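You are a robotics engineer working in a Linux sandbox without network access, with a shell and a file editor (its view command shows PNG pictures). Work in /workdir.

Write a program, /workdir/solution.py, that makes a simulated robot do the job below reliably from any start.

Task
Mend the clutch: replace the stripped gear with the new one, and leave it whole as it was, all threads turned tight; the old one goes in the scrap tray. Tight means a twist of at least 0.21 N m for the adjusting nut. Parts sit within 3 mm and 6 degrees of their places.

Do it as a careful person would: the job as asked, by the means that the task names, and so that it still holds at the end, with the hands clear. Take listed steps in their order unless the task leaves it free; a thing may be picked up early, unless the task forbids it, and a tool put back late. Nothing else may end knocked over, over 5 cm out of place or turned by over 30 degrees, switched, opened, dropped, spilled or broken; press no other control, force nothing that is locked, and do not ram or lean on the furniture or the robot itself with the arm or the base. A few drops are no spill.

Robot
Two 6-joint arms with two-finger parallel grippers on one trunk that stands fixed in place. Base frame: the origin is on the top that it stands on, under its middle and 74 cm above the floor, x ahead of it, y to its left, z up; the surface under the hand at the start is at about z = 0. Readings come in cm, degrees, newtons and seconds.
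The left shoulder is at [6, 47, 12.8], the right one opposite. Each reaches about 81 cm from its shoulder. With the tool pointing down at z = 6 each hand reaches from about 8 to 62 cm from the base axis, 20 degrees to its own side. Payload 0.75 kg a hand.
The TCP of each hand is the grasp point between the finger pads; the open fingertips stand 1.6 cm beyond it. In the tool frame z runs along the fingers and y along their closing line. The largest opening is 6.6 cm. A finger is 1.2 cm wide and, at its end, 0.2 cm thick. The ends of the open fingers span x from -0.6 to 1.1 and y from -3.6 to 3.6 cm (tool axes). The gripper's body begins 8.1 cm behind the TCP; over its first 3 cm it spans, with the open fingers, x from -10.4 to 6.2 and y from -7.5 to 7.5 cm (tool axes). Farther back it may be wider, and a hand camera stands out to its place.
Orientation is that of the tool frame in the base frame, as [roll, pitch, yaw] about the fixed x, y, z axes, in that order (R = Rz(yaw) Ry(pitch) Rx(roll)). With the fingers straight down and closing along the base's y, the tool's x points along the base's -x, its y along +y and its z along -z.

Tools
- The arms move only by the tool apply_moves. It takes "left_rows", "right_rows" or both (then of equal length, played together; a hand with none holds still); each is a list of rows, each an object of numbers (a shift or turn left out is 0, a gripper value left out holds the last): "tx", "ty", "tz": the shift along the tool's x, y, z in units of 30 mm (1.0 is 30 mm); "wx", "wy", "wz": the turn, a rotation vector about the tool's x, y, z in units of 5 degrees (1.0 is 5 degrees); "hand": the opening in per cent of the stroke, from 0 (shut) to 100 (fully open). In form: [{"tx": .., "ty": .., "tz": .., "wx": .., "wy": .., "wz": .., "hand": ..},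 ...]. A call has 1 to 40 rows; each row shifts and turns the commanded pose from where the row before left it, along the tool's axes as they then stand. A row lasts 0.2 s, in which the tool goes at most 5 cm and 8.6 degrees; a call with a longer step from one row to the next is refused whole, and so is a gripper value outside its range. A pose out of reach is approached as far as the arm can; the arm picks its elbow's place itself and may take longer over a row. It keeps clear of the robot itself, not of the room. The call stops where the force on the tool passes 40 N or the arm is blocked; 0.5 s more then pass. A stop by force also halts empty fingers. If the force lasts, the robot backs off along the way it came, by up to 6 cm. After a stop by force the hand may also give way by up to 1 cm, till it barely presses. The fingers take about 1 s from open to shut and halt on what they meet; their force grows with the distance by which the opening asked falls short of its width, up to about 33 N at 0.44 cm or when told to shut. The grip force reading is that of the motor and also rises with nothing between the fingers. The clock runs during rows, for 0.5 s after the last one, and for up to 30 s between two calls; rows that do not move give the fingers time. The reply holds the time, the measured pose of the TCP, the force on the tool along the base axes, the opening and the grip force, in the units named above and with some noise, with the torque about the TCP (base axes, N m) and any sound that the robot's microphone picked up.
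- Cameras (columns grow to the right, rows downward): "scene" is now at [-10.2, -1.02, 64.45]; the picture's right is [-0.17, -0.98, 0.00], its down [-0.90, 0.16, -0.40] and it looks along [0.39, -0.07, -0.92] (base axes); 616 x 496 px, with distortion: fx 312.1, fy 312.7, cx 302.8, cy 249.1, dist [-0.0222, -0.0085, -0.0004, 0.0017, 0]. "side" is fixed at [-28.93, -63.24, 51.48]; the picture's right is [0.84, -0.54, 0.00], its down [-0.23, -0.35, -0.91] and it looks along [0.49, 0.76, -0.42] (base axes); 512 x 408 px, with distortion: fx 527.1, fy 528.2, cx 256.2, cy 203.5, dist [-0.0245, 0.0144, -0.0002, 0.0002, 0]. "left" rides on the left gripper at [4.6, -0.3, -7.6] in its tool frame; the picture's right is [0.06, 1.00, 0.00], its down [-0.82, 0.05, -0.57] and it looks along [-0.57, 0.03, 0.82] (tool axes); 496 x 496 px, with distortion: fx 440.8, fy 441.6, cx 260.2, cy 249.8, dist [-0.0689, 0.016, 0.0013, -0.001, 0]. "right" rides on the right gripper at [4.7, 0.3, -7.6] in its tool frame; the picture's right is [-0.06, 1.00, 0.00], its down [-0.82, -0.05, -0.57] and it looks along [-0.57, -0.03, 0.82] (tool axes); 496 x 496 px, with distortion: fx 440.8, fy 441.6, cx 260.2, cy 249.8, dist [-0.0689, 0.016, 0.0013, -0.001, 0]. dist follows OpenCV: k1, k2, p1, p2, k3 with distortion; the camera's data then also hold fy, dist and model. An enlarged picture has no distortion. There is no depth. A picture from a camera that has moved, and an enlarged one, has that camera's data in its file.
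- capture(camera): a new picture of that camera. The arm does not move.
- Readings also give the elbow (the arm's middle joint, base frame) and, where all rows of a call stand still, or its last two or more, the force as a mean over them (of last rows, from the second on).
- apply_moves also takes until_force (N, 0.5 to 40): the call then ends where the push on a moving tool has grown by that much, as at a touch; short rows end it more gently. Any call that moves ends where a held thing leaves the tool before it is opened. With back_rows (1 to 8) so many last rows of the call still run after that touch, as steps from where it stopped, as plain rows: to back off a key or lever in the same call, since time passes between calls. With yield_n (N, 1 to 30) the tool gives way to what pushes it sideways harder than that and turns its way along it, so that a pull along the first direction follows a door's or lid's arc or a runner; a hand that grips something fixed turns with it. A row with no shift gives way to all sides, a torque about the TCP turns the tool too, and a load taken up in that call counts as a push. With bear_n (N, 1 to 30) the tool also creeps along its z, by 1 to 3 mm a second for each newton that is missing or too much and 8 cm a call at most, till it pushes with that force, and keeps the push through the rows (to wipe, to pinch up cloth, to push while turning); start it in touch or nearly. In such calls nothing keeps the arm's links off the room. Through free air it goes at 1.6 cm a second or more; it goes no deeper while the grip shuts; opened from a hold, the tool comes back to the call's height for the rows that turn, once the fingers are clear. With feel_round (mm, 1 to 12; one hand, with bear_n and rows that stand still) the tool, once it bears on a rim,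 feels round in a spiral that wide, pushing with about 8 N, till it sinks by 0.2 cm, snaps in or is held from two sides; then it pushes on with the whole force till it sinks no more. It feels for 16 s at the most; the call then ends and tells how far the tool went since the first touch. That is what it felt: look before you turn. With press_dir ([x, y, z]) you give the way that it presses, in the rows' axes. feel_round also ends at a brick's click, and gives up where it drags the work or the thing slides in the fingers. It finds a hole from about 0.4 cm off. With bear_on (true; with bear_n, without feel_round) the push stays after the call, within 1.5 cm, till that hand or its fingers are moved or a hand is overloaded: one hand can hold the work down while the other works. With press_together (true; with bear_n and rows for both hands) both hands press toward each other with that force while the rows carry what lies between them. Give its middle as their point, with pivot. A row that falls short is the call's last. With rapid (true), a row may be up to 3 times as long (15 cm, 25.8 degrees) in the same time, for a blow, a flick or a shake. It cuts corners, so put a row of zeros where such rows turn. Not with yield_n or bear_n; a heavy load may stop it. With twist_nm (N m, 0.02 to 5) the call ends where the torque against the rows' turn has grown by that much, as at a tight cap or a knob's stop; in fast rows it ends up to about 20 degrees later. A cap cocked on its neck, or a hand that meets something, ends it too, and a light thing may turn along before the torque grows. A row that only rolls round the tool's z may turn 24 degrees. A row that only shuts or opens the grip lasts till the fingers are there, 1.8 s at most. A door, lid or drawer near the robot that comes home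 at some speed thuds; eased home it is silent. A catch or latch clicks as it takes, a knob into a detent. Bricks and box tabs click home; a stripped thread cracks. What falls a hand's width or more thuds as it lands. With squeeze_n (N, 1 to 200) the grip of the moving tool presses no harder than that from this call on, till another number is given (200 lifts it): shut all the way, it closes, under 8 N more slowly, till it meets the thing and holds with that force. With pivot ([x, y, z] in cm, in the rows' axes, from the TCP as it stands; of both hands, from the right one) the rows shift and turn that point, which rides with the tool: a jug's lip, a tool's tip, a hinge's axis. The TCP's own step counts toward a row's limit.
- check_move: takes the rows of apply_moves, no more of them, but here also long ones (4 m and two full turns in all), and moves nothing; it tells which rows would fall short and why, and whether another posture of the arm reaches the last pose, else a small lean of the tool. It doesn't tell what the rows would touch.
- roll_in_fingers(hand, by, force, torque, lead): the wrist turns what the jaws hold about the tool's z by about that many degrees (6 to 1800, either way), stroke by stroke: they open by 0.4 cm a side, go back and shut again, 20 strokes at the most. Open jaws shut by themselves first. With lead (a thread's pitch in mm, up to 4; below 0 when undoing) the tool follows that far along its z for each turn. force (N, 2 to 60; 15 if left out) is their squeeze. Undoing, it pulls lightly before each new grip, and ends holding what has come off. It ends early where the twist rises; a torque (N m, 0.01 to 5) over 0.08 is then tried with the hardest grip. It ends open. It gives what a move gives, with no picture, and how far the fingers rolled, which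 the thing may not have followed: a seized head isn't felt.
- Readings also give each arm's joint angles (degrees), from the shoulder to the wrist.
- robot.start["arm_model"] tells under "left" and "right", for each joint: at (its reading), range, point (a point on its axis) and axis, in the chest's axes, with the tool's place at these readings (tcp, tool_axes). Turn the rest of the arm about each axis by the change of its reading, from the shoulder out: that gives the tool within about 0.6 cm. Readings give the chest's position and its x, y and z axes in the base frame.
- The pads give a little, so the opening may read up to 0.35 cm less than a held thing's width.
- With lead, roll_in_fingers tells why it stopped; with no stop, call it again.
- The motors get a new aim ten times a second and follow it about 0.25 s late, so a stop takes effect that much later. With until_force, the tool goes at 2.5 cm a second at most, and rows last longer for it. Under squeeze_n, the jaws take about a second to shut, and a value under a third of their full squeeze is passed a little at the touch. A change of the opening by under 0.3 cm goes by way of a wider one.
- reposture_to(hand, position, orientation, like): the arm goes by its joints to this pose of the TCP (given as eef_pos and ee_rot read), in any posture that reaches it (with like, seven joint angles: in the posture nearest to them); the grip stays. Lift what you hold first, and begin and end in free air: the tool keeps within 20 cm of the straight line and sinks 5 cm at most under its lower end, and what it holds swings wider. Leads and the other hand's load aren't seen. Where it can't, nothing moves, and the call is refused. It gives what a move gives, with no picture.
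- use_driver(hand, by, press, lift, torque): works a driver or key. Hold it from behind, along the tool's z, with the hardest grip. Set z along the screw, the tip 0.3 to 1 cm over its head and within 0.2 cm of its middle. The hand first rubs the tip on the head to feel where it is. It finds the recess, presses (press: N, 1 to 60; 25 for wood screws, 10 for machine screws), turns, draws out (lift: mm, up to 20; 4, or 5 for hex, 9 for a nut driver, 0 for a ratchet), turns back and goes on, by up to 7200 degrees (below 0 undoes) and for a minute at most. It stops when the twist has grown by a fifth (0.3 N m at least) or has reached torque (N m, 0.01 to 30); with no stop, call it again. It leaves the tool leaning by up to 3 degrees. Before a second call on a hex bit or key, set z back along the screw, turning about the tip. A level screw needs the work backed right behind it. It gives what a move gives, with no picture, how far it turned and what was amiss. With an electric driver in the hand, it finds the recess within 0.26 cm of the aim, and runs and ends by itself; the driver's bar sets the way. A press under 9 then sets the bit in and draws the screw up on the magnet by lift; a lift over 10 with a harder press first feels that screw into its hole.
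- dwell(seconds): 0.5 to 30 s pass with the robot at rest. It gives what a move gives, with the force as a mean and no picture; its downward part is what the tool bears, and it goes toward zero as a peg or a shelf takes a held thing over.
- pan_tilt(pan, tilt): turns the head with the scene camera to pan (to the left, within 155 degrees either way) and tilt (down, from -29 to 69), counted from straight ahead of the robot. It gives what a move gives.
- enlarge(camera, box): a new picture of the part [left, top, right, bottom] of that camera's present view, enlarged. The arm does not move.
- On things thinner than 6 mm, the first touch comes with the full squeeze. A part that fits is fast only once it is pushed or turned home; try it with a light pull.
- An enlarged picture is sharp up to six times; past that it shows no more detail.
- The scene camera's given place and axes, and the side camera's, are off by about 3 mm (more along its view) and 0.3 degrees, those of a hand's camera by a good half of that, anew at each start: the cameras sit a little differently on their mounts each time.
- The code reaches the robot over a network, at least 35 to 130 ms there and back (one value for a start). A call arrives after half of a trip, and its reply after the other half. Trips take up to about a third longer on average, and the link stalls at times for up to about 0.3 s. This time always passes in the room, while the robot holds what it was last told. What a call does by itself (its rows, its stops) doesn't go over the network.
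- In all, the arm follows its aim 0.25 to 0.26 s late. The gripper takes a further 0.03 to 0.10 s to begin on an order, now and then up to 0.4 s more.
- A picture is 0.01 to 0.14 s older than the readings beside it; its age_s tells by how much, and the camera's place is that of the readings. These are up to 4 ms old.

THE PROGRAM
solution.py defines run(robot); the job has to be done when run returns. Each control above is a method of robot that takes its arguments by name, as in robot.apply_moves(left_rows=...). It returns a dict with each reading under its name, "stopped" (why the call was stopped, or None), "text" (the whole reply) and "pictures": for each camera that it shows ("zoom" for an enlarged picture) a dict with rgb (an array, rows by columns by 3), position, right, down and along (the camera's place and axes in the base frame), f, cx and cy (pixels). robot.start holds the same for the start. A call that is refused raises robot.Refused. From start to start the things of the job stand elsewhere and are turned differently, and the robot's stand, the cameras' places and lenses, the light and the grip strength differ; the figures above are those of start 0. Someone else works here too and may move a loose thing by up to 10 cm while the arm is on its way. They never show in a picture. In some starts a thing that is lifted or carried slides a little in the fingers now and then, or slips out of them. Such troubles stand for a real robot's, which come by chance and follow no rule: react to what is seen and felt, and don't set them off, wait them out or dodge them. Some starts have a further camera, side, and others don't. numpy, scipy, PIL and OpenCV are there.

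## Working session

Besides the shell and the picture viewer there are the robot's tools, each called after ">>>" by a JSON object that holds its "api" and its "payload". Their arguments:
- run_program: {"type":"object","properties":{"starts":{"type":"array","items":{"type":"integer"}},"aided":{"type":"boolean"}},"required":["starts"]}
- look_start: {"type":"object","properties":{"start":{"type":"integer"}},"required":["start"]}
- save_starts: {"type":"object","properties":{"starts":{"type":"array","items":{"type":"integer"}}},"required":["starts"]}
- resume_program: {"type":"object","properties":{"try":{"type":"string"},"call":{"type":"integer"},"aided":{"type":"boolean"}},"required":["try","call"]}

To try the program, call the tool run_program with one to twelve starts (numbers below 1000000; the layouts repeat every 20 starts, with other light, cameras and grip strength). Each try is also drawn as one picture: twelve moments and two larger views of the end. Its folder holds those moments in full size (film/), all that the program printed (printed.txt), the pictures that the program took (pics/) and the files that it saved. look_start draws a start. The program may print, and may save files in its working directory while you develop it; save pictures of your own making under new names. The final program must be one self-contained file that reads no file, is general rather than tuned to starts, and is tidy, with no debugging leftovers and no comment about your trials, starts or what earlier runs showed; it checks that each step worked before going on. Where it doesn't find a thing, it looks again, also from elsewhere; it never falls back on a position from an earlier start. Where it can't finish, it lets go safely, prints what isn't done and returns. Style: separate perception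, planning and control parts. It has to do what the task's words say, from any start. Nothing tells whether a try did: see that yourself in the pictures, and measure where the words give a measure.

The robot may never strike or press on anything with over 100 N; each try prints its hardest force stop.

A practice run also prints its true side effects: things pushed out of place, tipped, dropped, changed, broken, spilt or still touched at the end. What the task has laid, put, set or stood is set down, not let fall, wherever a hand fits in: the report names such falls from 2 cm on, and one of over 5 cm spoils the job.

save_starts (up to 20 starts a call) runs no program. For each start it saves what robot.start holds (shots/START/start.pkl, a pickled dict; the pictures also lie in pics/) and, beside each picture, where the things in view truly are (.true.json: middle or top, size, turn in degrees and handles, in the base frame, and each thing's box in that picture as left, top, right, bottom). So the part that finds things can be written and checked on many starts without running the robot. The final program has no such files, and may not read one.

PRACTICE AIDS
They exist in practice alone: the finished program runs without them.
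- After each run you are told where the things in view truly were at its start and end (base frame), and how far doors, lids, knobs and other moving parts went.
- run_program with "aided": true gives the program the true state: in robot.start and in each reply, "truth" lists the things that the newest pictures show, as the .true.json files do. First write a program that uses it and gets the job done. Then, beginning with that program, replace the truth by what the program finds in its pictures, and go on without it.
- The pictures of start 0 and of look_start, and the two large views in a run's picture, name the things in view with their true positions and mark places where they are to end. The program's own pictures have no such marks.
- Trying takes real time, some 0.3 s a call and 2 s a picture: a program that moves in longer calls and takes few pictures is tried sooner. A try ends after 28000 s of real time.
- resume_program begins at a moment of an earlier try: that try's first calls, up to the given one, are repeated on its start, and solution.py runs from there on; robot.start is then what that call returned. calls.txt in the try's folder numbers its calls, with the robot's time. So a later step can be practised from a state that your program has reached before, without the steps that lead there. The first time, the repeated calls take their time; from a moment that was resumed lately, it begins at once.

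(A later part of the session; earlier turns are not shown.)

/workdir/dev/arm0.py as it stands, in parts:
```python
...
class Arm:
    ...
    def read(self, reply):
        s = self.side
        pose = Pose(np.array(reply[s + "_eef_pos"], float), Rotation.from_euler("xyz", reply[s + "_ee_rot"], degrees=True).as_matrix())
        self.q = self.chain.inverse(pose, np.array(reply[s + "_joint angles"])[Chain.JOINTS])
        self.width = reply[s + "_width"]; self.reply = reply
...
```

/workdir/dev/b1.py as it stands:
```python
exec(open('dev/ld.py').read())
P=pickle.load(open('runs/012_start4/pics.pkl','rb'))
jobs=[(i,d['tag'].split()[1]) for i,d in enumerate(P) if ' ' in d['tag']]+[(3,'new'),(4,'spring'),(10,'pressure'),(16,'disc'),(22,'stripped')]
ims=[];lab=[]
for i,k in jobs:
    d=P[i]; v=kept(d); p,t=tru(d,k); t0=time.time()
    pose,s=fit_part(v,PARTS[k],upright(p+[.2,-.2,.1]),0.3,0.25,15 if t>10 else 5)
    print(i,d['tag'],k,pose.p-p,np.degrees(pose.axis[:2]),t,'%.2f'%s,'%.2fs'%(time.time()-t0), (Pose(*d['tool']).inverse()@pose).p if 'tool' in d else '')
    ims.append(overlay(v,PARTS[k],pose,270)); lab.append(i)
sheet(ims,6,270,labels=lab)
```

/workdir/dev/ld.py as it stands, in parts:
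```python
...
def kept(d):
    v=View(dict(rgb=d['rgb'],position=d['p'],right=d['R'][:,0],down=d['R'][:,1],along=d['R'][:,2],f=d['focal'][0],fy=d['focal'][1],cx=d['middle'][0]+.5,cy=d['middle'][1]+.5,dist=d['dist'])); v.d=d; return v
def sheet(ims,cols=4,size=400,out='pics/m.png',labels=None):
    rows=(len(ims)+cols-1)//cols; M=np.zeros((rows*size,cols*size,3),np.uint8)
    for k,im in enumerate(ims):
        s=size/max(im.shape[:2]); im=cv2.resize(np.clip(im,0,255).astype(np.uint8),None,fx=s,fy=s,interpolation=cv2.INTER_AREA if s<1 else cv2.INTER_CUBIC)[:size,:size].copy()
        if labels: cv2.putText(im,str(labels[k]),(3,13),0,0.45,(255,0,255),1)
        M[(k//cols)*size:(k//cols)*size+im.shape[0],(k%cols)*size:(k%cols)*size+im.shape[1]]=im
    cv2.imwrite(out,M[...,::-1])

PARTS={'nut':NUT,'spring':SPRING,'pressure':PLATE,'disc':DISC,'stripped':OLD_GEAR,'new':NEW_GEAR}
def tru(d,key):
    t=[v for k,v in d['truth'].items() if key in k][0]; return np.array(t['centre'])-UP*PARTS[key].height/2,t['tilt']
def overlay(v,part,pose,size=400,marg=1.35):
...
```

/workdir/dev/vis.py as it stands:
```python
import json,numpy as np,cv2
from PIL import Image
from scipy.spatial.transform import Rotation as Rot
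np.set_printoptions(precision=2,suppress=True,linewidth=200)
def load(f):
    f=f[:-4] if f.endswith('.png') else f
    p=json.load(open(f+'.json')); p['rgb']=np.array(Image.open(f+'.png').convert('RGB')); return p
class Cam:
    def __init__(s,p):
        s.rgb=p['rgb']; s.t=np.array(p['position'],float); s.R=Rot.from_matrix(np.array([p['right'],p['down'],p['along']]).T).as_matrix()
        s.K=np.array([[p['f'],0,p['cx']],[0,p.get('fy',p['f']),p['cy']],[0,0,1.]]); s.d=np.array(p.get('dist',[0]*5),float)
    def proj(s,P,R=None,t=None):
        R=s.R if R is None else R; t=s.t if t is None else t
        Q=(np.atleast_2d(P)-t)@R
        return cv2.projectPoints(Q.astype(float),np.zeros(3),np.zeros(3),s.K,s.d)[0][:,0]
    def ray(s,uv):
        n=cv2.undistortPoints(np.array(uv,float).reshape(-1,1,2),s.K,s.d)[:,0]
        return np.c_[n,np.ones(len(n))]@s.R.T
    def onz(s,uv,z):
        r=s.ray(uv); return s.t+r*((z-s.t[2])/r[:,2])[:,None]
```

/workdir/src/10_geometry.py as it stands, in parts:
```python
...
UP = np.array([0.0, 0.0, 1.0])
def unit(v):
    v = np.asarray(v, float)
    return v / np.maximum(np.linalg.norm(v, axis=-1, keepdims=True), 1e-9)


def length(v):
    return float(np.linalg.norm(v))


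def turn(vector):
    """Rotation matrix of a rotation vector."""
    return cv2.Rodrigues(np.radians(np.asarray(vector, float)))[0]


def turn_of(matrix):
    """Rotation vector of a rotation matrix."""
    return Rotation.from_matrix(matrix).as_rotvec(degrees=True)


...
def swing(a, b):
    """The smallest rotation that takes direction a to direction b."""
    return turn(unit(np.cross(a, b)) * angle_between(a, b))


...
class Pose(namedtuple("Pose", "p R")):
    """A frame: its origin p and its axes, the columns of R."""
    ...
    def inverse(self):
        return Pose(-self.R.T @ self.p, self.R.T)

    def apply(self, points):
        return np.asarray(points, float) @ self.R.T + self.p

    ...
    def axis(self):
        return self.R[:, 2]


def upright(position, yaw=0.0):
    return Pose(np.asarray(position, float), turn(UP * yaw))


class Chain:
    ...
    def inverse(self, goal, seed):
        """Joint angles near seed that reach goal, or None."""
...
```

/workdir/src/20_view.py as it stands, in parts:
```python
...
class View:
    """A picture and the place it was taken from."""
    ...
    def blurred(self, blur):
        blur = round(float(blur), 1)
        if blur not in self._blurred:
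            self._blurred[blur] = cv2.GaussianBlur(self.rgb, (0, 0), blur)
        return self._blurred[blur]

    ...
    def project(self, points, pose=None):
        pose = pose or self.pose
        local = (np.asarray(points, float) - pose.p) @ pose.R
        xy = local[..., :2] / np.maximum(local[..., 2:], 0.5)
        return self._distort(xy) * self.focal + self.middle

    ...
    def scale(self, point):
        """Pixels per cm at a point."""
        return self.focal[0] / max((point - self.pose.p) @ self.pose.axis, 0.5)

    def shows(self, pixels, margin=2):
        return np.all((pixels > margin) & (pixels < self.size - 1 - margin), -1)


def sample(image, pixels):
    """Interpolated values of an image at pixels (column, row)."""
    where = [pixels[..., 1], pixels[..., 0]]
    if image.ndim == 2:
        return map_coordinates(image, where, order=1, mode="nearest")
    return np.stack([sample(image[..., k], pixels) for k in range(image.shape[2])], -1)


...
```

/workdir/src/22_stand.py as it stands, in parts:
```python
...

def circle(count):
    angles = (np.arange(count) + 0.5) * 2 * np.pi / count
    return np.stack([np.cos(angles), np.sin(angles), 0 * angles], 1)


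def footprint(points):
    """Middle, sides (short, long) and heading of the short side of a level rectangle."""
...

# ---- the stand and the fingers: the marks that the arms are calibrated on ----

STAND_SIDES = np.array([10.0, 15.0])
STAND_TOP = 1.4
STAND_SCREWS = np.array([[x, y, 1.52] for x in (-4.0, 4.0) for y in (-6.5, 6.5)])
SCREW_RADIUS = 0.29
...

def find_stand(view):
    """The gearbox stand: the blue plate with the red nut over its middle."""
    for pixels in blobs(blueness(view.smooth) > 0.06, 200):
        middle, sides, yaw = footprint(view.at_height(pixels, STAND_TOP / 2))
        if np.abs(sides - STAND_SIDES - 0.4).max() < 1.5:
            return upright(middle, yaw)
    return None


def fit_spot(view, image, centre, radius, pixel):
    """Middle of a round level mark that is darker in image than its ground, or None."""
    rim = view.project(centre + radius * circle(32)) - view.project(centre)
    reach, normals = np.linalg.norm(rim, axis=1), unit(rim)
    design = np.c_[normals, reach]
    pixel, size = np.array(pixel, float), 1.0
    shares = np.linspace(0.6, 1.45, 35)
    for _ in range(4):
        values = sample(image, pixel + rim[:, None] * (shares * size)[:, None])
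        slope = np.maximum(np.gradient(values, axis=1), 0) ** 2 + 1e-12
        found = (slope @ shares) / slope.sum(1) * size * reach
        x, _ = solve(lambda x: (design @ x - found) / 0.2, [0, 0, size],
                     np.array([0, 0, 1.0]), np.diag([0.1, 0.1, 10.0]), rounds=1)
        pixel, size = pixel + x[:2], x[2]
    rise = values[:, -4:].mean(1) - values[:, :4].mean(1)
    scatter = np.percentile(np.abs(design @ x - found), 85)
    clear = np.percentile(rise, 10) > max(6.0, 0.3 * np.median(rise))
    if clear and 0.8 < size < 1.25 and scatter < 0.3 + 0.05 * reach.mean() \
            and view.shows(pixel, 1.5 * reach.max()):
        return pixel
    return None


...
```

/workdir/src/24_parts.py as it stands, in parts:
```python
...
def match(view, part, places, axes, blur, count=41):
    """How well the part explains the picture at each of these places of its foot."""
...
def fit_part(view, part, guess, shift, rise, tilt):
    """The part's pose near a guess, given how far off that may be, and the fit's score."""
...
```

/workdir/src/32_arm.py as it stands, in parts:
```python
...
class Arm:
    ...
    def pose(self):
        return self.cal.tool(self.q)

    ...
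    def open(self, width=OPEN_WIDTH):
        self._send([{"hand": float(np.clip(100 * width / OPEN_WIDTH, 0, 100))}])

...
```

View /workdir/pics/m.png

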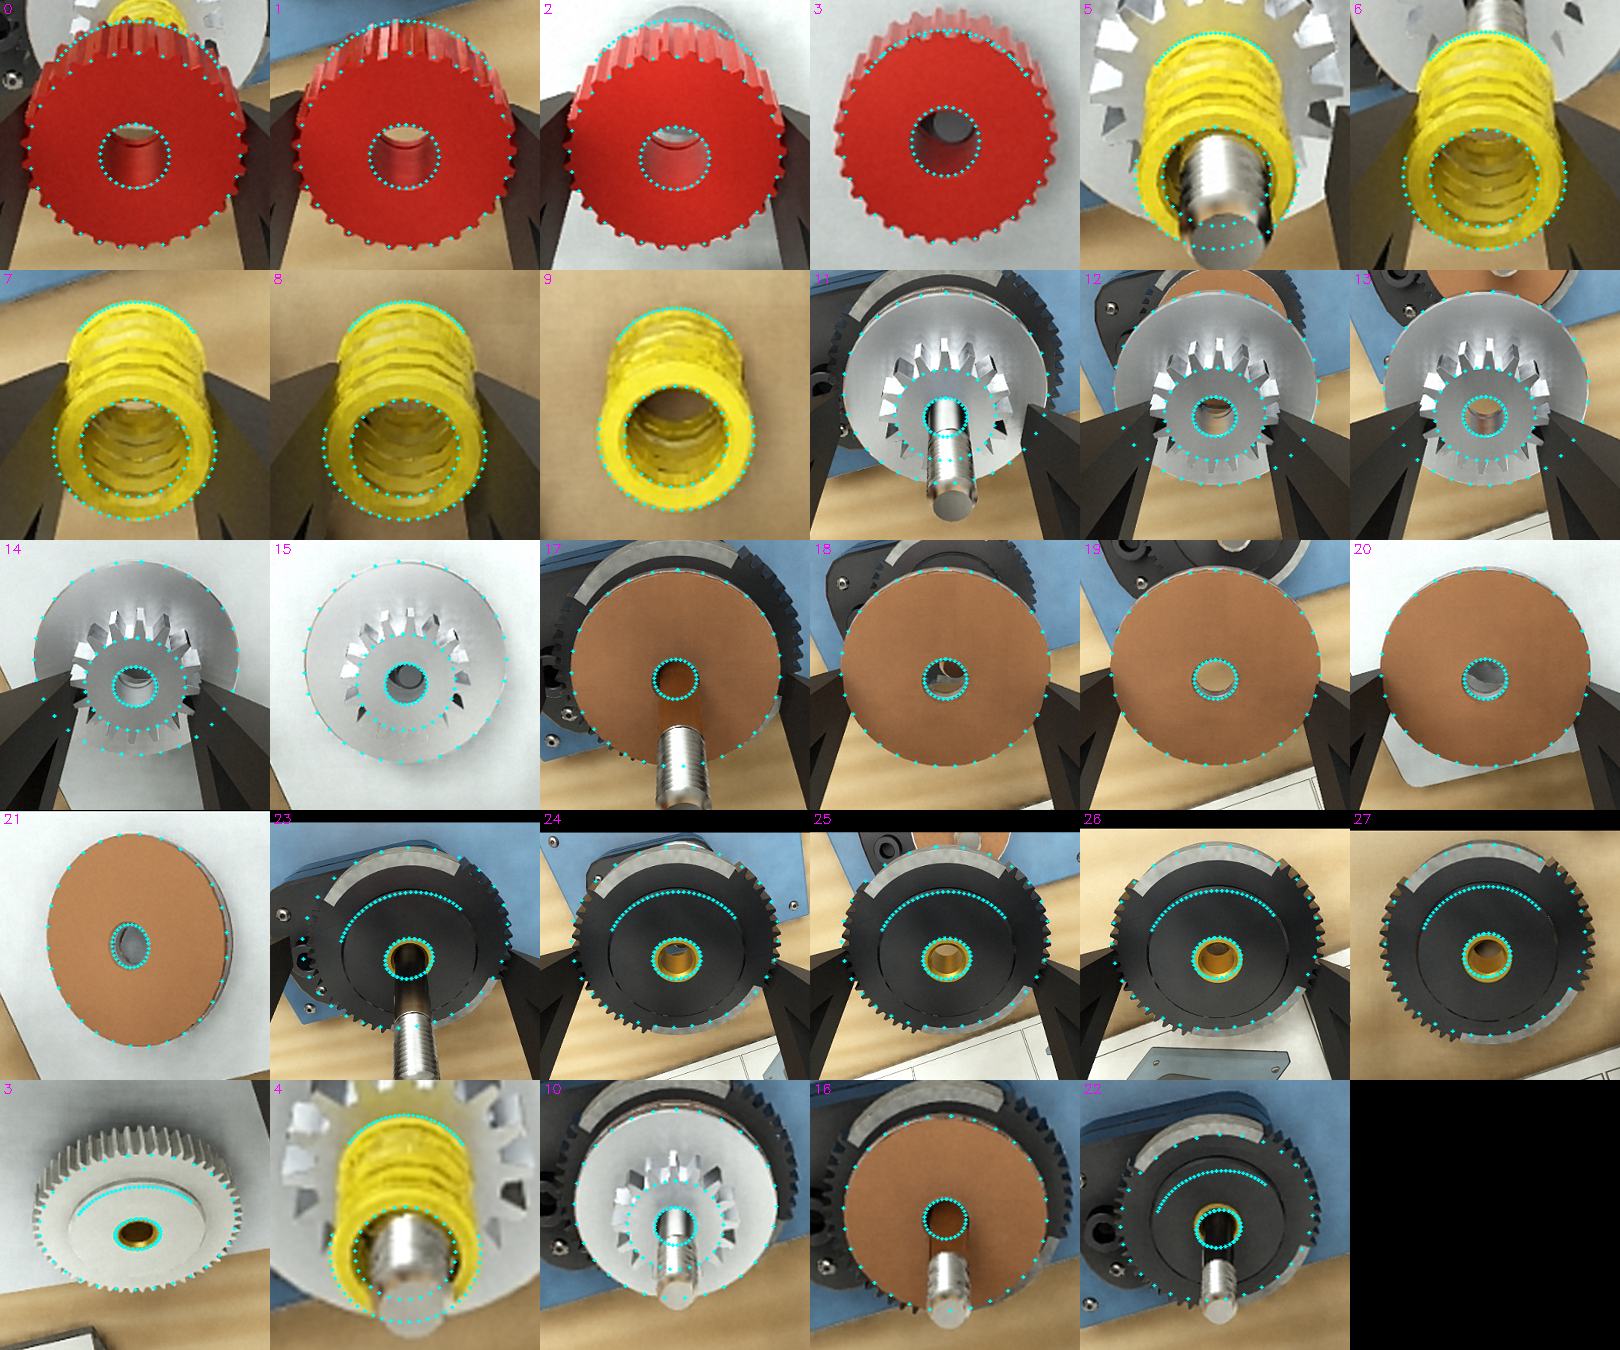

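```bash
cd /workdir && cat > dev/b2.py <<'E'
exec(open('dev/ld.py').read())
P=pickle.load(open('runs/012_start4/pics.pkl','rb'))
sets={'nut':[(3,1.7),(0,None),(1,None),(2,None)],'spring':[(4,9.1),(5,9.1),(9,0)],'pressure':[(10,7.9),(11,7.9),(15,1.7)],'disc':[(16,7.4),(17,7.4)],'stripped':[(22,6),(23,6),(27,0)],'new':[(3,1.7)]}
ims=[]
for k,S in sets.items():
    part=PARTS[k]; V=[]
    for i,z in S:
        d=P[i]; p,t=tru(d,k); p[2]=z if z is not None else d['tool'][0][2]-1.99; V.append([kept(d),upright(p)])
    # centre from the small central edge only
    small=min(part.edges,key=lambda e:e.radius)
    for w in V: w[1],s=fit_part(w[0],part._replace(edges=(small,)) if k in('stripped','new') else part,w[1],0.1,0.001,0.01)
    for it in range(3):
        E=[]
        for e in part.edges:
            zs=[e.z] if e.z==part.height else e.z+np.arange(-.2,.201,.02)
            c=[(sum(match(v,part._replace(edges=(e._replace(radius=r,z=z),)),p.p[None],p.axis[None],1.0,151)[0] for v,p in V),r,z) for r in e.radius+np.arange(-.1,.101,.01) for z in zs]
            s,r,z=max(c); E.append(e._replace(radius=round(r,3),z=round(z,3)))
            if it==2: print('  ',k,'r %.2f z %.2f s %.2f'%(r,z,s/len(V)))
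        part=part._replace(edges=tuple(E))
        for w in V: w[1],s=fit_part(w[0],part,w[1],0.03,0.001,0.01)
    for v,p in V:
        q,s=fit_part(v,part,p,0.2,0.2,4); print(k,q.p-p.p,np.degrees(q.axis[:2]),'%.2f'%s); ims.append(overlay(v,part,q,300))
sheet(ims[-8:],4,400)
E
python3 dev/b2.py
```

```text
   nut r 1.32 z 1.40 s 4.78
   nut r 1.13 z 0.60 s 3.42
   nut r 0.44 z 1.40 s 4.83
nut [-0.08  0.04  0.19] [ 0.41 -0.86] 5.48
nut [-0.05 -0.    0.25] [-11.17   3.89] 3.57
nut [-0.02  0.02  0.04] [ 0.18 -0.56] 4.27
nut [ 0.02 -0.01 -0.02] [-0.55  0.28] 4.74
   spring r 0.74 z 2.00 s 4.46
   spring r 0.75 z 0.08 s 5.16
   spring r 0.52 z 2.00 s 5.08
spring [-0.07  0.02  0.2 ] [-1.58  0.58] 4.45
spring [-0.01  0.    0.07] [-1.67  0.43] 4.42
spring [ 0.02 -0.01 -0.02] [-0.58  0.26] 5.78
   pressure r 2.30 z 0.32 s 5.67
   pressure r 1.05 z 1.20 s 3.49
   pressure r 0.44 z 1.20 s 5.65
pressure [-0.01  0.01  0.02] [ 0.03 -0.19] 5.45
pressure [-0.01  0.01  0.03] [-0.02 -0.57] 4.76
pressure [-0.   -0.01  0.  ] [0.07 0.4 ] 4.77
   disc r 2.29 z 0.50 s 4.79
   disc r 0.52 z 0.50 s 3.84
disc [ 0.05 -0.01 -0.05] [-2.51  0.53] 4.69
disc [ 0.01  0.   -0.04] [-1.95 -0.57] 4.19
   stripped r 0.65 z 1.40 s 4.96
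   stripped r 0.66 z 1.40 s 5.80
   stripped r 1.90 z 1.40 s 3.74
   stripped r 2.72 z 1.10 s 1.91
stripped [ 0.   -0.16 -0.3 ] [10.4   4.49] 2.75
stripped [-0.36  0.    0.38] [7.5  1.75] 2.96
stripped [-0.17 -0.05 -0.01] [7.04 2.18] 3.92
   new r 0.60 z 1.40 s 5.38
   new r 0.64 z 1.40 s 6.37
   new r 1.96 z 1.40 s 5.54
   new r 2.71 z 1.14 s 4.62
new [ 0.01 -0.01 -0.01] [-0.15 -0.09] 5.10
```

View /workdir/pics/m.png

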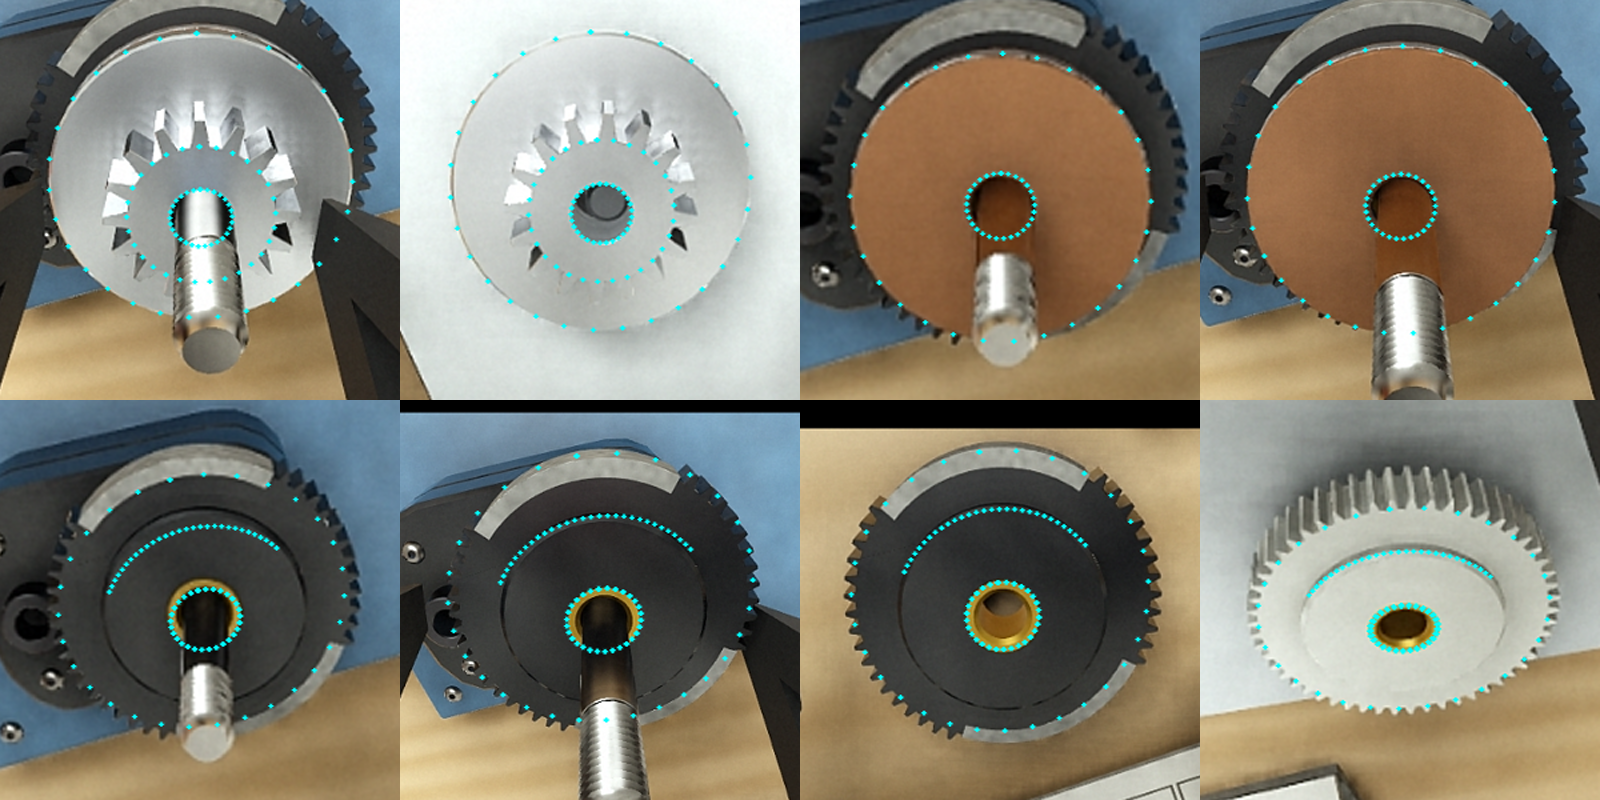

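```bash
cd /workdir && cp src/22_stand.py dev/old22.py && cat > src/21_scene.py <<'E'
# ---- colours, and the large things on the table ---------------------------------

# Colours as (middle, half range) of ln(R/G), ln(G/B) and ln(G).
RED = np.array([[1.2, 0.2, 4.2], [0.75, 0.4, 2.0]])
YELLOW = np.array([[0.08, 1.4, 5.1], [0.14, 0.75, 1.0]])
BRASS = np.array([[0.22, 1.25, 5.0], [0.2, 0.65, 1.0]])
BROWN = np.array([[0.37, 0.38, 4.9], [0.12, 0.2, 0.9]])
GREY = np.array([[0.0, 0.03, 5.1], [0.11, 0.14, 0.8]])
WHITE = np.array([[0.01, 0.04, 5.4], [0.1, 0.13, 0.7]])
BLACK = np.array([[0.0, 0.02, 3.6], [0.2, 0.25, 1.1]])
BLUE = np.array([[-0.33, -0.2, 4.8], [0.24, 0.19, 1.0]])


def likeness(rgb, colour):
    """From 0 to 1: how well these pixels match a colour."""
    r, g, b = np.moveaxis(np.log(rgb + 12), -1, 0)
    apart = sum(((value - middle) / half) ** 2
                for value, middle, half in zip((r - g, g - b, g), *colour))
    return 1 / (1 + apart * apart * apart)


# A rectangle on the table: its sides, the height at which its outline shows, its
# colour, and the least contrast with its surroundings at which it counts as found.
Slab = namedtuple("Slab", "name sides z colour contrast")
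STAND = Slab("gearbox stand", np.array([10.0, 15.0]), 1.0, BLUE, 0.45)
BOARD = Slab("peg board", np.array([18.0, 18.0]), 0.6, WHITE, 0.62)
TRAY = Slab("scrap tray", np.array([11.0, 13.0]), 2.4, RED, 0.55)
LEAFLET = Slab("leaflet", np.array([6.0, 43.0]), 0.3, WHITE, 0.2)


def find_slab(view, slab, cell=0.25):
    """The pose of a slab on the table, or None.  What is black may hide part of it."""
    grid = np.stack(np.meshgrid(np.arange(-6, 54, cell), np.arange(-45, 45, cell), [slab.z],
                                indexing="ij"), -1)[:, :, 0]
    pixels = view.project(grid)
    rgb = sample(view.smooth, pixels)
    known = (view.shows(pixels) * (1 - likeness(rgb, BLACK))).astype(np.float32)
    layers = np.dstack([known * likeness(rgb, slab.colour), known]).astype(np.float32)
    reach = int(length(slab.sides / 2 + 1.5) / cell)
    offsets = np.moveaxis(np.mgrid[-reach:reach + 1, -reach:reach + 1], 0, -1) * cell

    def share(mask):
        sums = cv2.filter2D(layers, -1, mask / mask.sum(), borderType=cv2.BORDER_CONSTANT)
        unknown = np.maximum(0.55 - sums[..., 1], 0)
        return (sums[..., 0] + unknown / 2) / (sums[..., 1] + unknown)

    def best_at(yaw):
        beyond = (np.abs(offsets @ turn(UP * yaw)[:2, :2]) - slab.sides / 2).max(-1)
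        inside = np.clip(0.5 - beyond / cell, 0, 1)
        contrast = share(inside * (1 + (beyond > -1.5))) - share((1 - inside) * (beyond < 1.5))
        return contrast.max(), yaw, contrast.argmax()

    _, rough, _ = max(map(best_at, range(-45, 45, 5) if np.ptp(slab.sides) == 0 else range(-90, 90, 5)))
    contrast, yaw, index = max(map(best_at, range(rough - 3, rough + 4)))
    return upright(grid.reshape(-1, 3)[index] * [1, 1, 0], yaw) if contrast > slab.contrast else None


E
python3 - <<'E'
s=open('src/22_stand.py').read()
a=s.index('# ---- the stand and the fingers')
s=s[a:]
a=s.index('def find_stand'); b=s.index('def fit_spot')
s=s[:a]+'''def circle(count):
    angles = (np.arange(count) + 0.5) * 2 * np.pi / count
    return np.stack([np.cos(angles), np.sin(angles), 0 * angles], 1)


'''+s[b:]
s=s.replace('STAND_SIDES = np.array([10.0, 15.0])\nSTAND_TOP = 1.4\n','')
open('src/22_stand.py','w').write(s)
E
cat > src/24_parts.py <<'E'
# ---- the round parts ------------------------------------------------------------

# A circular edge of a part: its radius and height, the way (radial, axial) that leads off
# the face beside it, that face's colour and width, whether the colour ends at the edge,
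# the arc of the circle that can be seen (0 faces the camera) and its weight in the fit.
Edge = namedtuple("Edge", "radius z way colour width ends arc weight")
OUTWARD, INWARD, OVER, UNDER = (1, 0), (-1, 0), (0.9, 0.4), (0.8, -0.6)
ROUND, NEAR, FAR = (0, 360), (-55, 55), (75, 285)

# A part's frame is at its foot.  It is taken where it is grip_width wide, with the
# fingertips grip_z above the foot.
Part = namedtuple("Part", "name radius height grip_width grip_z edges")


def gear(name, colour, teeth_weight):
    return Part(name, 2.9, 1.4, 5.8, 0.35, (
        Edge(0.63, 1.4, OUTWARD, BRASS, 0.16, True, ROUND, 1.0),
        Edge(0.65, 1.4, INWARD, colour, 1.0, True, ROUND, 0.5),
        Edge(1.93, 1.4, OUTWARD, colour, 1.0, False, (-100, 100), 0.5),
        Edge(2.71, 1.14, OUTWARD, colour, 0.7, False, ROUND, teeth_weight)))


OLD_GEAR = gear("stripped gear", BLACK, 0.6)
NEW_GEAR = gear("new gear", WHITE, 2.0)
DISC = Part("friction disc", 2.3, 0.5, 4.6, 0.05, (
    Edge(2.28, 0.5, OUTWARD, BROWN, 1.6, True, ROUND, 2.0),
    Edge(0.5, 0.5, INWARD, BROWN, 1.6, False, ROUND, 1.0)))
PLATE = Part("pressure plate", 2.3, 1.2, 2.8, 0.55, (
    Edge(2.3, 0.32, OUTWARD, GREY, 0.6, False, ROUND, 1.5),
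    Edge(1.05, 1.2, OUTWARD, GREY, 0.6, False, ROUND, 1.0),
    Edge(0.44, 1.2, INWARD, GREY, 0.6, False, ROUND, 1.0)))
SPRING = Part("spring", 0.75, 2.0, 1.5, 0.6, (
    Edge(0.74, 2.0, OVER, YELLOW, 0.24, True, FAR, 1.5),
    Edge(0.75, 0.06, UNDER, YELLOW, 0.24, True, NEAR, 1.0),
    Edge(0.52, 2.0, INWARD, YELLOW, 0.24, False, ROUND, 0.7)))
NUT = Part("adjusting nut", 1.4, 1.4, 2.8, 0.4, (
    Edge(1.32, 1.4, OUTWARD, RED, 0.8, False, ROUND, 2.0),
    Edge(1.36, 0.0, UNDER, RED, 0.4, True, NEAR, 0.4),
    Edge(0.44, 1.4, INWARD, RED, 0.8, False, ROUND, 1.5)))


def match(view, part, places, axes, blur, count=41):
    """How well the part explains the picture at each of these places, with these axes.

    The right colours alone score 1; sharp edges in the right places add about as much.
    """
    image = view.blurred(blur)
    gap = 1.1 * blur / view.scale(places.mean(0))
    sideways = unit(np.cross(axes, view.pose.p - places))
    frames = np.stack([np.cross(sideways, axes), sideways, axes + 0 * places], 1)
    total = 0.0
    for edge in part.edges:
        angles = np.radians(np.linspace(*edge.arc, count, endpoint=edge.arc != ROUND))
        steps = np.maximum(gap * np.array([[-2.5], [-1], [1], [2.5]]), -edge.width / 2)
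        radii, heights = edge.radius + steps * edge.way[0], edge.z + steps * edge.way[1]
        probes = np.stack([radii * np.cos(angles), radii * np.sin(angles), heights + 0 * angles], -1)
        pixels = view.project(places[:, None] + probes.reshape(-1, 3) @ frames).astype(np.float32)
        face, on, off, beyond = np.split(cv2.remap(image, pixels, None, cv2.INTER_LINEAR), 4, 1)
        contrast = np.log1p(((on - off) ** 2).sum(-1) / 80)
        worth = 1 + 2 * contrast / (3 + contrast)
        if not edge.way[1]:
            worth -= 0.15 * np.log1p((np.gradient(face, axis=1) ** 2).sum(-1) / 80)
        if edge.ends:
            worth *= 1 - 0.5 * likeness(beyond, edge.colour)
        shown = view.shows(pixels[:, -count:])
        total += edge.weight * (shown * likeness(face, edge.colour) * worth).mean(1)
    return total / sum(edge.weight for edge in part.edges)


Fit = namedtuple("Fit", "score pose")


def fit_part(view, part, guess, shift, rise, tilt, seed=0):
    """The part's best pose near a guess that may be off by about shift, rise and tilt."""
    random = np.random.default_rng(seed)
    spread = np.array([shift, shift, rise, np.radians(tilt), np.radians(tilt)]) + 1e-4

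    def poses(x):
        axes = unit(guess.axis + x[:, 3:] @ guess.R[:, :2].T)
        return guess.apply(x[:, :3]) + (guess.axis - axes) * 0.8 * part.height, axes

    mean, cov = np.zeros(5), np.diag(spread ** 2)
    widest = max(np.clip(0.5 * shift, 0.03, 0.15) * view.scale(guess.p), 1.0)
    for number, blur in enumerate(np.r_[np.geomspace(widest, 1.0, 9), [1.0] * 3]):
        x = random.multivariate_normal(mean, cov, 200 if number else 700)
        scores = match(view, part, *poses(x), blur) - 0.003 * ((x / spread) ** 2).sum(1)
        best = x[np.argsort(-scores)[:20]]
        step = best.mean(0) - mean
        mean, cov = mean + step, 1.3 * np.cov(best.T) + 0.5 * np.outer(step, step)
    place, axis = poses(mean[None])
    return Fit(float(match(view, part, place, axis, 1.0, 97)[0]), Pose(place[0], swing(UP, axis[0])))


E
cat > dev/b3.py <<'E'
exec(open('dev/ld.py').read())
src=open('src/21_scene.py').read().replace("if contrast > slab.contrast else None",",contrast"); exec(src)
ims=[]
for k in range(20):
    v=View(load(f'shots/{k}/pics/000_scene')); T={t['name']:t for t in json.load(open(f'shots/{k}/pics/000_scene.true.json'))['things'] if 'centre' in t}
    o='%2d'%k; t0=time.time()
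    for s,n in ((STAND,'gearbox stand'),(BOARD,'peg board'),(TRAY,'scrap tray'),(LEAFLET,'clutch leaflet')):
        p,c=find_slab(v,s); t=upright(np.array(T[n]['centre'])*[1,1,0],T[n]['yaw']+90); d=t.inverse()@p
        o+=' | %5.1f %5.1f %4.0f c%.2f'%(*d.p[:2],(turn_of(d.R)[2]+90)%180-90,c)
    print(o,'%.1fs'%(time.time()-t0))
    if k in(6,19):
        im=v.rgb.astype(np.uint8).copy()
        for x in (0,3,6,9.65):
            for y in(-21,21): cv2.circle(im,tuple(v.project(t.apply([x,y,26.5])).astype(int).tolist()),2,(255,0,0),-1)
        ims.append(im[:330,100:500])
P=pickle.load(open('runs/012_start4/pics.pkl','rb'))
for i in (28,22):
    v=kept(P[i]); im=v.rgb.astype(np.uint8).copy(); S=upright([19.3,2.3,0],1)
    for z,c in((1.4,(255,0,0)),(4.8,(0,255,0))): cv2.polylines(im,[v.project(S.apply([[-3,-5.2,z],[3,-5.2,z],[3,2.6,z],[-3,2.6,z]])).astype(np.int32)],True,c)
    ims.append(im[:300,80:420])
sheet(ims[:3],3,520)
E
python3 dev/b3.py; python3 dev/b1.py | cut -c1-90 > /tmp/b1.txt; cat /tmp/b1.txt; python3 dev/b3.py >/dev/null
```

```text
 0 |  -0.2   0.2    1 c0.74 |  -0.3   0.3    0 c0.87 |  -0.2  -0.0    1 c0.77 |  -7.0  -0.0    0 c0.48 2.2s
 1 |  -0.2  -0.2    1 c0.76 |   0.0   0.0    1 c0.81 |  -0.5  -0.1    0 c0.73 |  -6.8   0.7   -1 c0.50 2.1s
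 2 |   0.2   0.0   -1 c0.63 |   0.3  -0.2    0 c0.86 |  -0.1  -0.0    0 c0.76 |  11.3  22.0  -79 c0.52 2.1s
 3 |  -0.2   0.0    1 c0.68 |  -0.2   0.0    1 c0.92 |  -0.3   0.3    0 c0.76 |  10.1  24.1  -73 c0.54 2.2s
 4 |  -0.5  -0.2    1 c0.67 |  -0.5  -0.2    1 c0.94 |  -0.1  -0.2    0 c0.76 |  10.6  22.6  -78 c0.54 2.1s
 5 |  -0.5  -0.2    1 c0.73 |  -0.5  -0.5    1 c0.93 |  -0.5   0.2    1 c0.75 |  -7.2  -0.2    0 c0.51 2.1sTraceback (most recent call last):
  File "/workdir/dev/b3.py", line 8, in <module>
    p,c=find_slab(v,s); t=upright(np.array(T[n]['centre'])*[1,1,0],T[n]['yaw']+90); d=t.inverse()@p
                                           ~^^^
KeyError: 'gearbox stand'
Traceback (most recent call last):
  File "/workdir/dev/b1.py", line 8, in <module>
    print(i,d['tag'],k,pose.p-p,np.degrees(pose.axis[:2]),t,'%.2f'%s,'%.2fs'%(time.time()-t0), (Pose(*d['tool']).inverse()@pose).p if 'tool' in d else '')
                       ^^^^^^
AttributeError: 'float' object has no attribute 'p'
Traceback (most recent call last):
  File "/workdir/dev/b3.py", line 8, in <module>
    p,c=find_slab(v,s); t=upright(np.array(T[n]['centre'])*[1,1,0],T[n]['yaw']+90); d=t.inverse()@p
                                           ~^^^
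KeyError: 'gearbox stand'
```

View /workdir/pics/m.png

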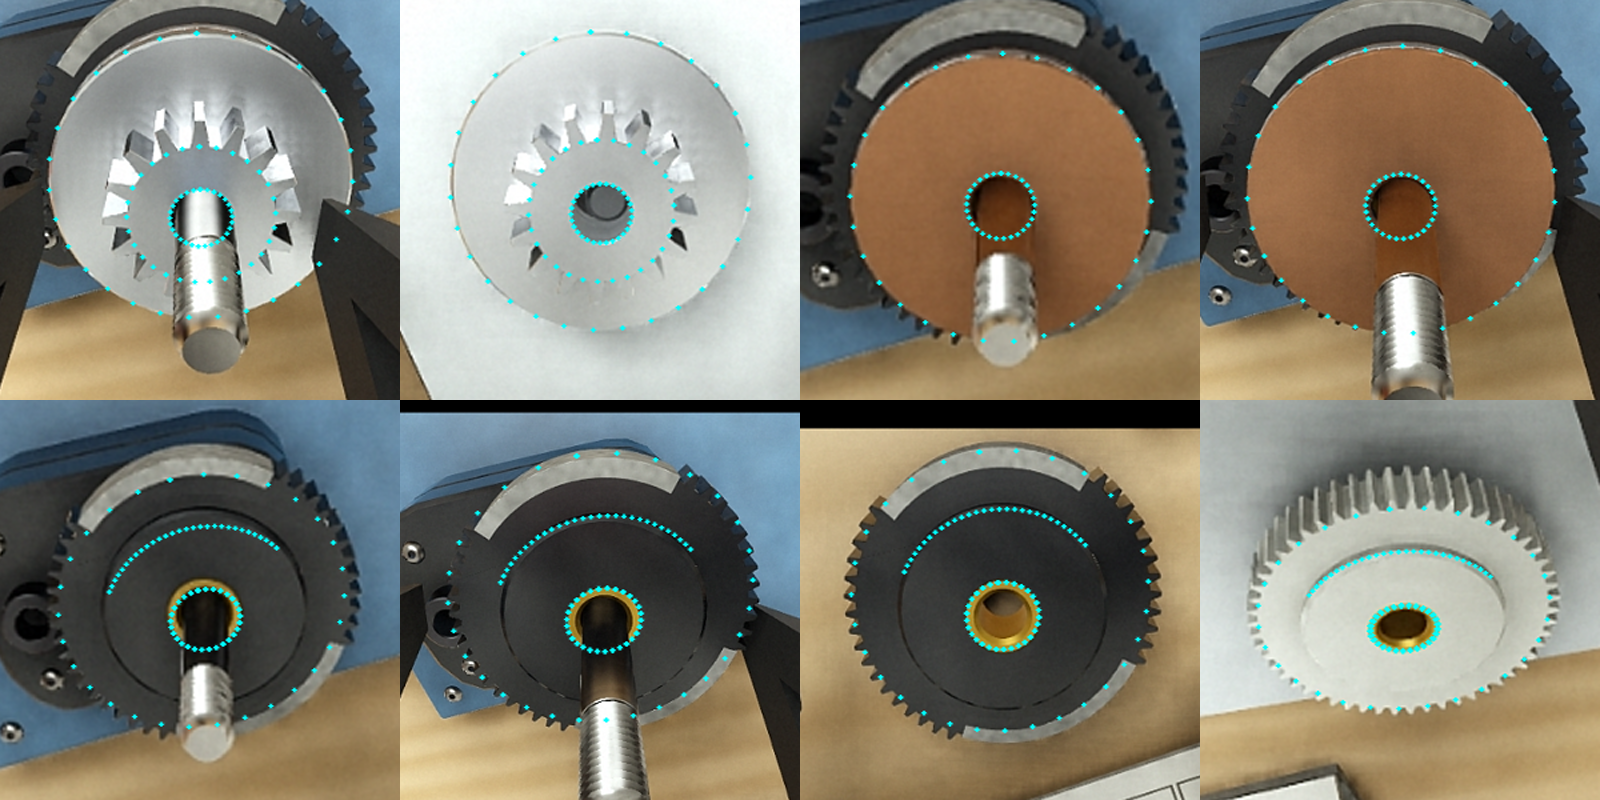

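```bash
cd /workdir && python3 - <<'E'
s=open('src/21_scene.py').read()
s=s.replace('''# A rectangle on the table: its sides, the height at which its outline shows, its
# colour, and the least contrast with its surroundings at which it counts as found.
Slab = namedtuple("Slab", "name sides z colour contrast")''','''# A rectangle on the table: its sides, the height at which its outline shows, how far it may
# be turned, its colour, and the contrast with its surroundings at which it counts as found.
Slab = namedtuple("Slab", "name sides z turned colour contrast")''')
s=s.replace("1.0, BLUE","1.0, 90, BLUE").replace("0.6, WHITE, 0.62","0.6, 45, WHITE, 0.62").replace("2.4, RED","2.4, 90, RED").replace('"leaflet", np.array([6.0, 43.0]), 0.3, WHITE, 0.2','"leaflet\'s lower edge", np.array([6.0, 43.0]), 0.0, 30, WHITE, 0.25')
s=s.replace("range(-45, 45, 5) if np.ptp(slab.sides) == 0 else range(-90, 90, 5)","range(-slab.turned, slab.turned, 5)")
open('src/21_scene.py','w').write(s)
s=open('dev/b3.py').read()
s=s.replace("for t in json.load(open(f'shots/{k}/pics/000_scene.true.json'))['things']","for f in glob.glob(f'shots/{k}/pics/*.true.json') for t in json.load(open(f))['things']")
s=s.replace("p,c=find_slab(v,s); t=","p,c=find_slab(v,s)\n        if n not in T: o+=' | %s c%.2f'%(p.p,c); continue\n        t=")
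open('dev/b3.py','w').write(s)
s=open('dev/b1.py').read().replace("pose,s=","s,pose=");open('dev/b1.py','w').write(s)
E
python3 dev/b1.py | cut -c1-90; python3 dev/b3.py
```

```text
0 held nut nut [ 0.17 -0.06 -0.16] [-3.66  1.04] 0 1.77 0.17s [0.23 0.02 2.19]
1 held nut nut [ 0.19  0.04 -0.06] [-4.65  0.13] 1 1.78 0.14s [0.25 0.04 2.14]
2 held nut nut [-0.04  0.05 -0.15] [-3.57  0.96] 0 1.79 0.13s [0.29 0.03 2.13]
3 parked nut nut [ 0.18 -0.09 -0.24] [-11.53   7.01] 0 1.96 0.13s 
5 at spring spring [0.02 0.03 0.13] [-2.54  0.39] 0 1.54 0.13s 
6 held spring spring [ 0.05  0.06 -0.05] [-1.65  0.01] 0 2.01 0.14s [0.6  0.03 2.08]
7 held spring spring [ 0.04  0.07 -0.04] [-1.28 -0.23] 1 1.97 0.14s [0.61 0.02 2.06]
8 held spring spring [-0.03  0.11 -0.  ] [-1.03 -0.3 ] 1 1.98 0.14s [0.61 0.02 2.09]
9 parked spring spring [-0.    0.12  0.06] [-0.99  0.23] 0 2.06 0.14s 
11 at pressure pressure [0.04 0.04 0.01] [-0.2  -0.21] 0 1.70 0.14s 
12 held pressure pressure [-0.05  0.1   0.1 ] [-0.17 -1.67] 1 1.70 0.14s [0.84 0.04 2.06]
13 held pressure pressure [-0.01 -0.01  0.03] [-0.12 -1.38] 1 1.68 0.14s [0.82 0.03 2.11]
14 held pressure pressure [-0.1   0.03  0.03] [-0.4  -0.63] 1 1.66 0.14s [0.81 0.01 2.14]
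15 parked pressure pressure [-0.08  0.04 -0.02] [0.19 1.84] 0 1.85 0.13s 
17 at disc disc [ 0.03  0.03 -0.05] [-1.   -0.73] 0 1.63 0.10s 
18 held disc disc [ 0.07 -0.03 -0.14] [-1.56 -0.08] 1 1.93 0.10s [0.79 0.01 1.72]
19 held disc disc [-0.02 -0.02 -0.13] [-1.9  -0.27] 1 1.91 0.10s [ 0.8 -0.   1.7]
20 held disc disc [-0.14  0.1  -0.13] [-1.91  1.19] 1 2.02 0.10s [0.79 0.   1.75]
21 parked disc disc [ 0.02  0.27 -0.01] [-18.74 -22.21] 31 2.03 0.10s 
23 at stripped stripped [-0.35  0.08  0.39] [7.68 1.87] 0 1.33 0.17s 
24 held stripped stripped [ 0.07  0.01 -0.04] [-1.04  0.75] 1 1.74 0.17s [ 0.89 -0.02  2.0
25 held stripped stripped [ 0.08 -0.02 -0.09] [-0.84  0.12] 1 1.73 0.17s [0.9  0.   2.06]
26 held stripped stripped [ 0.05  0.11 -0.  ] [-1.65  1.56] 1 1.70 0.17s [ 0.88 -0.01  2.0
27 parked stripped stripped [-0.17  0.05  0.05] [2.08 0.5 ] 0 1.72 0.16s 
3 parked nut new [-0.12  0.09 -0.05] [-0.31  0.38] 0 1.87 0.15s 
4 spot spring [-0.03  0.01  0.26] [-2.17  0.52] 0 1.58 0.12s 
10 spot pressure [0.04 0.01 0.05] [-0.05 -0.22] 0 1.91 0.12s 
16 spot disc [ 0.01 -0.   -0.02] [-1.16 -1.03] 0 1.75 0.09s 
22 spot stripped [-0.13 -0.06  0.14] [5.75 4.85] 0 1.32 0.15s 
 0 |  -0.2   0.2    1 c0.74 |  -0.3   0.3    0 c0.87 |  -0.2  -0.0    1 c0.77 |  -6.8  -0.0    0 c0.47 1.7s
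 1 |  -0.2  -0.2    1 c0.76 |   0.0   0.0    1 c0.81 |  -0.5  -0.1    0 c0.73 |  -6.5   0.9   -1 c0.50 1.8s
 2 |   0.2   0.0   -1 c0.63 |   0.3  -0.2    0 c0.86 |  -0.1  -0.0    0 c0.76 |  -6.5   0.4    0 c0.47 1.7s
 3 |  -0.2   0.0    1 c0.68 |  -0.2   0.0    1 c0.92 |  -0.3   0.3    0 c0.76 |  -6.5  -0.1    0 c0.50 1.7s
 4 |  -0.5  -0.2    1 c0.67 |  -0.5  -0.2    1 c0.94 |  -0.1  -0.2    0 c0.76 |  -6.7   0.0    0 c0.52 1.7s
 5 |  -0.5  -0.2    1 c0.73 |  -0.5  -0.5    1 c0.93 |  -0.5   0.2    1 c0.75 |  -7.2  -0.2   -1 c0.50 1.6s
 6 | [15.  7.  0.] c0.68 |   0.8   0.3    0 c0.89 | [ 12.5  -12.75   0.  ] c0.78 |  -5.8   1.6    0 c0.50 1.6s
 7 |   0.5   0.0   -1 c0.70 |   0.8   0.0   -1 c0.93 |   0.3   0.2    0 c0.75 |  -5.9  -0.1   -1 c0.52 1.7s
 8 |   0.5  -0.2    1 c0.70 |   0.5   0.0    1 c0.90 |   0.2  -0.4    0 c0.73 |  -5.8   0.3    0 c0.52 1.7s
 9 |   0.0   0.0    1 c0.59 |  -0.3  -0.0    0 c0.91 | [ 13.   -11.25   0.  ] c0.75 |  -6.7  -0.0    0 c0.50 1.6s
10 |   0.2   0.0   -1 c0.73 |   0.2   0.2   -1 c0.82 |   0.2   0.1   -1 c0.73 |  -6.2   1.2   -1 c0.48 1.6s
11 |   0.2  -0.2    1 c0.67 |   0.2   0.0    1 c0.92 |   0.1  -0.2    0 c0.77 |  -6.1   0.5    0 c0.50 1.5s
12 |  -0.2   0.0    1 c0.74 |  -0.1  -0.0    0 c0.89 |  -0.2  -0.2    0 c0.76 |  -6.6  -0.1    0 c0.46 1.5s
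13 |   0.5   0.0    1 c0.56 |   0.6   0.2    0 c0.90 |   0.4  -0.0    0 c0.75 |  -5.8  -0.0    0 c0.52 1.6s
14 |   0.0   0.0    1 c0.74 |   0.1   0.2    0 c0.90 |   0.0  -0.0    0 c0.73 |  -6.3   0.3    0 c0.51 1.5s
15 |   0.0  -0.5    1 c0.69 |   0.0  -0.5   -1 c0.94 |   0.2  -0.2    1 c0.77 |  -6.4  -0.4    0 c0.51 1.5s
16 |   0.0   0.0    1 c0.75 |   0.0  -0.2    1 c0.78 |  -0.0   0.3    0 c0.77 |  -6.9  -0.2    0 c0.47 1.7s
17 |   0.0   0.2   -1 c0.52 |   0.2   0.2    0 c0.86 |  -0.0   0.2    0 c0.76 |  -6.6   0.0    0 c0.50 1.8s
18 |   0.0  -0.2    1 c0.60 |   0.0  -0.2    1 c0.89 |   0.1  -0.2    0 c0.74 |  -6.5  -0.4    0 c0.45 1.7s
19 |  -0.2   0.5   -1 c0.51 |  -0.0   0.6   -1 c0.89 | [ 17. -16.   0.] c0.76 |  -6.8   0.3   -1 c0.50 1.7s
```

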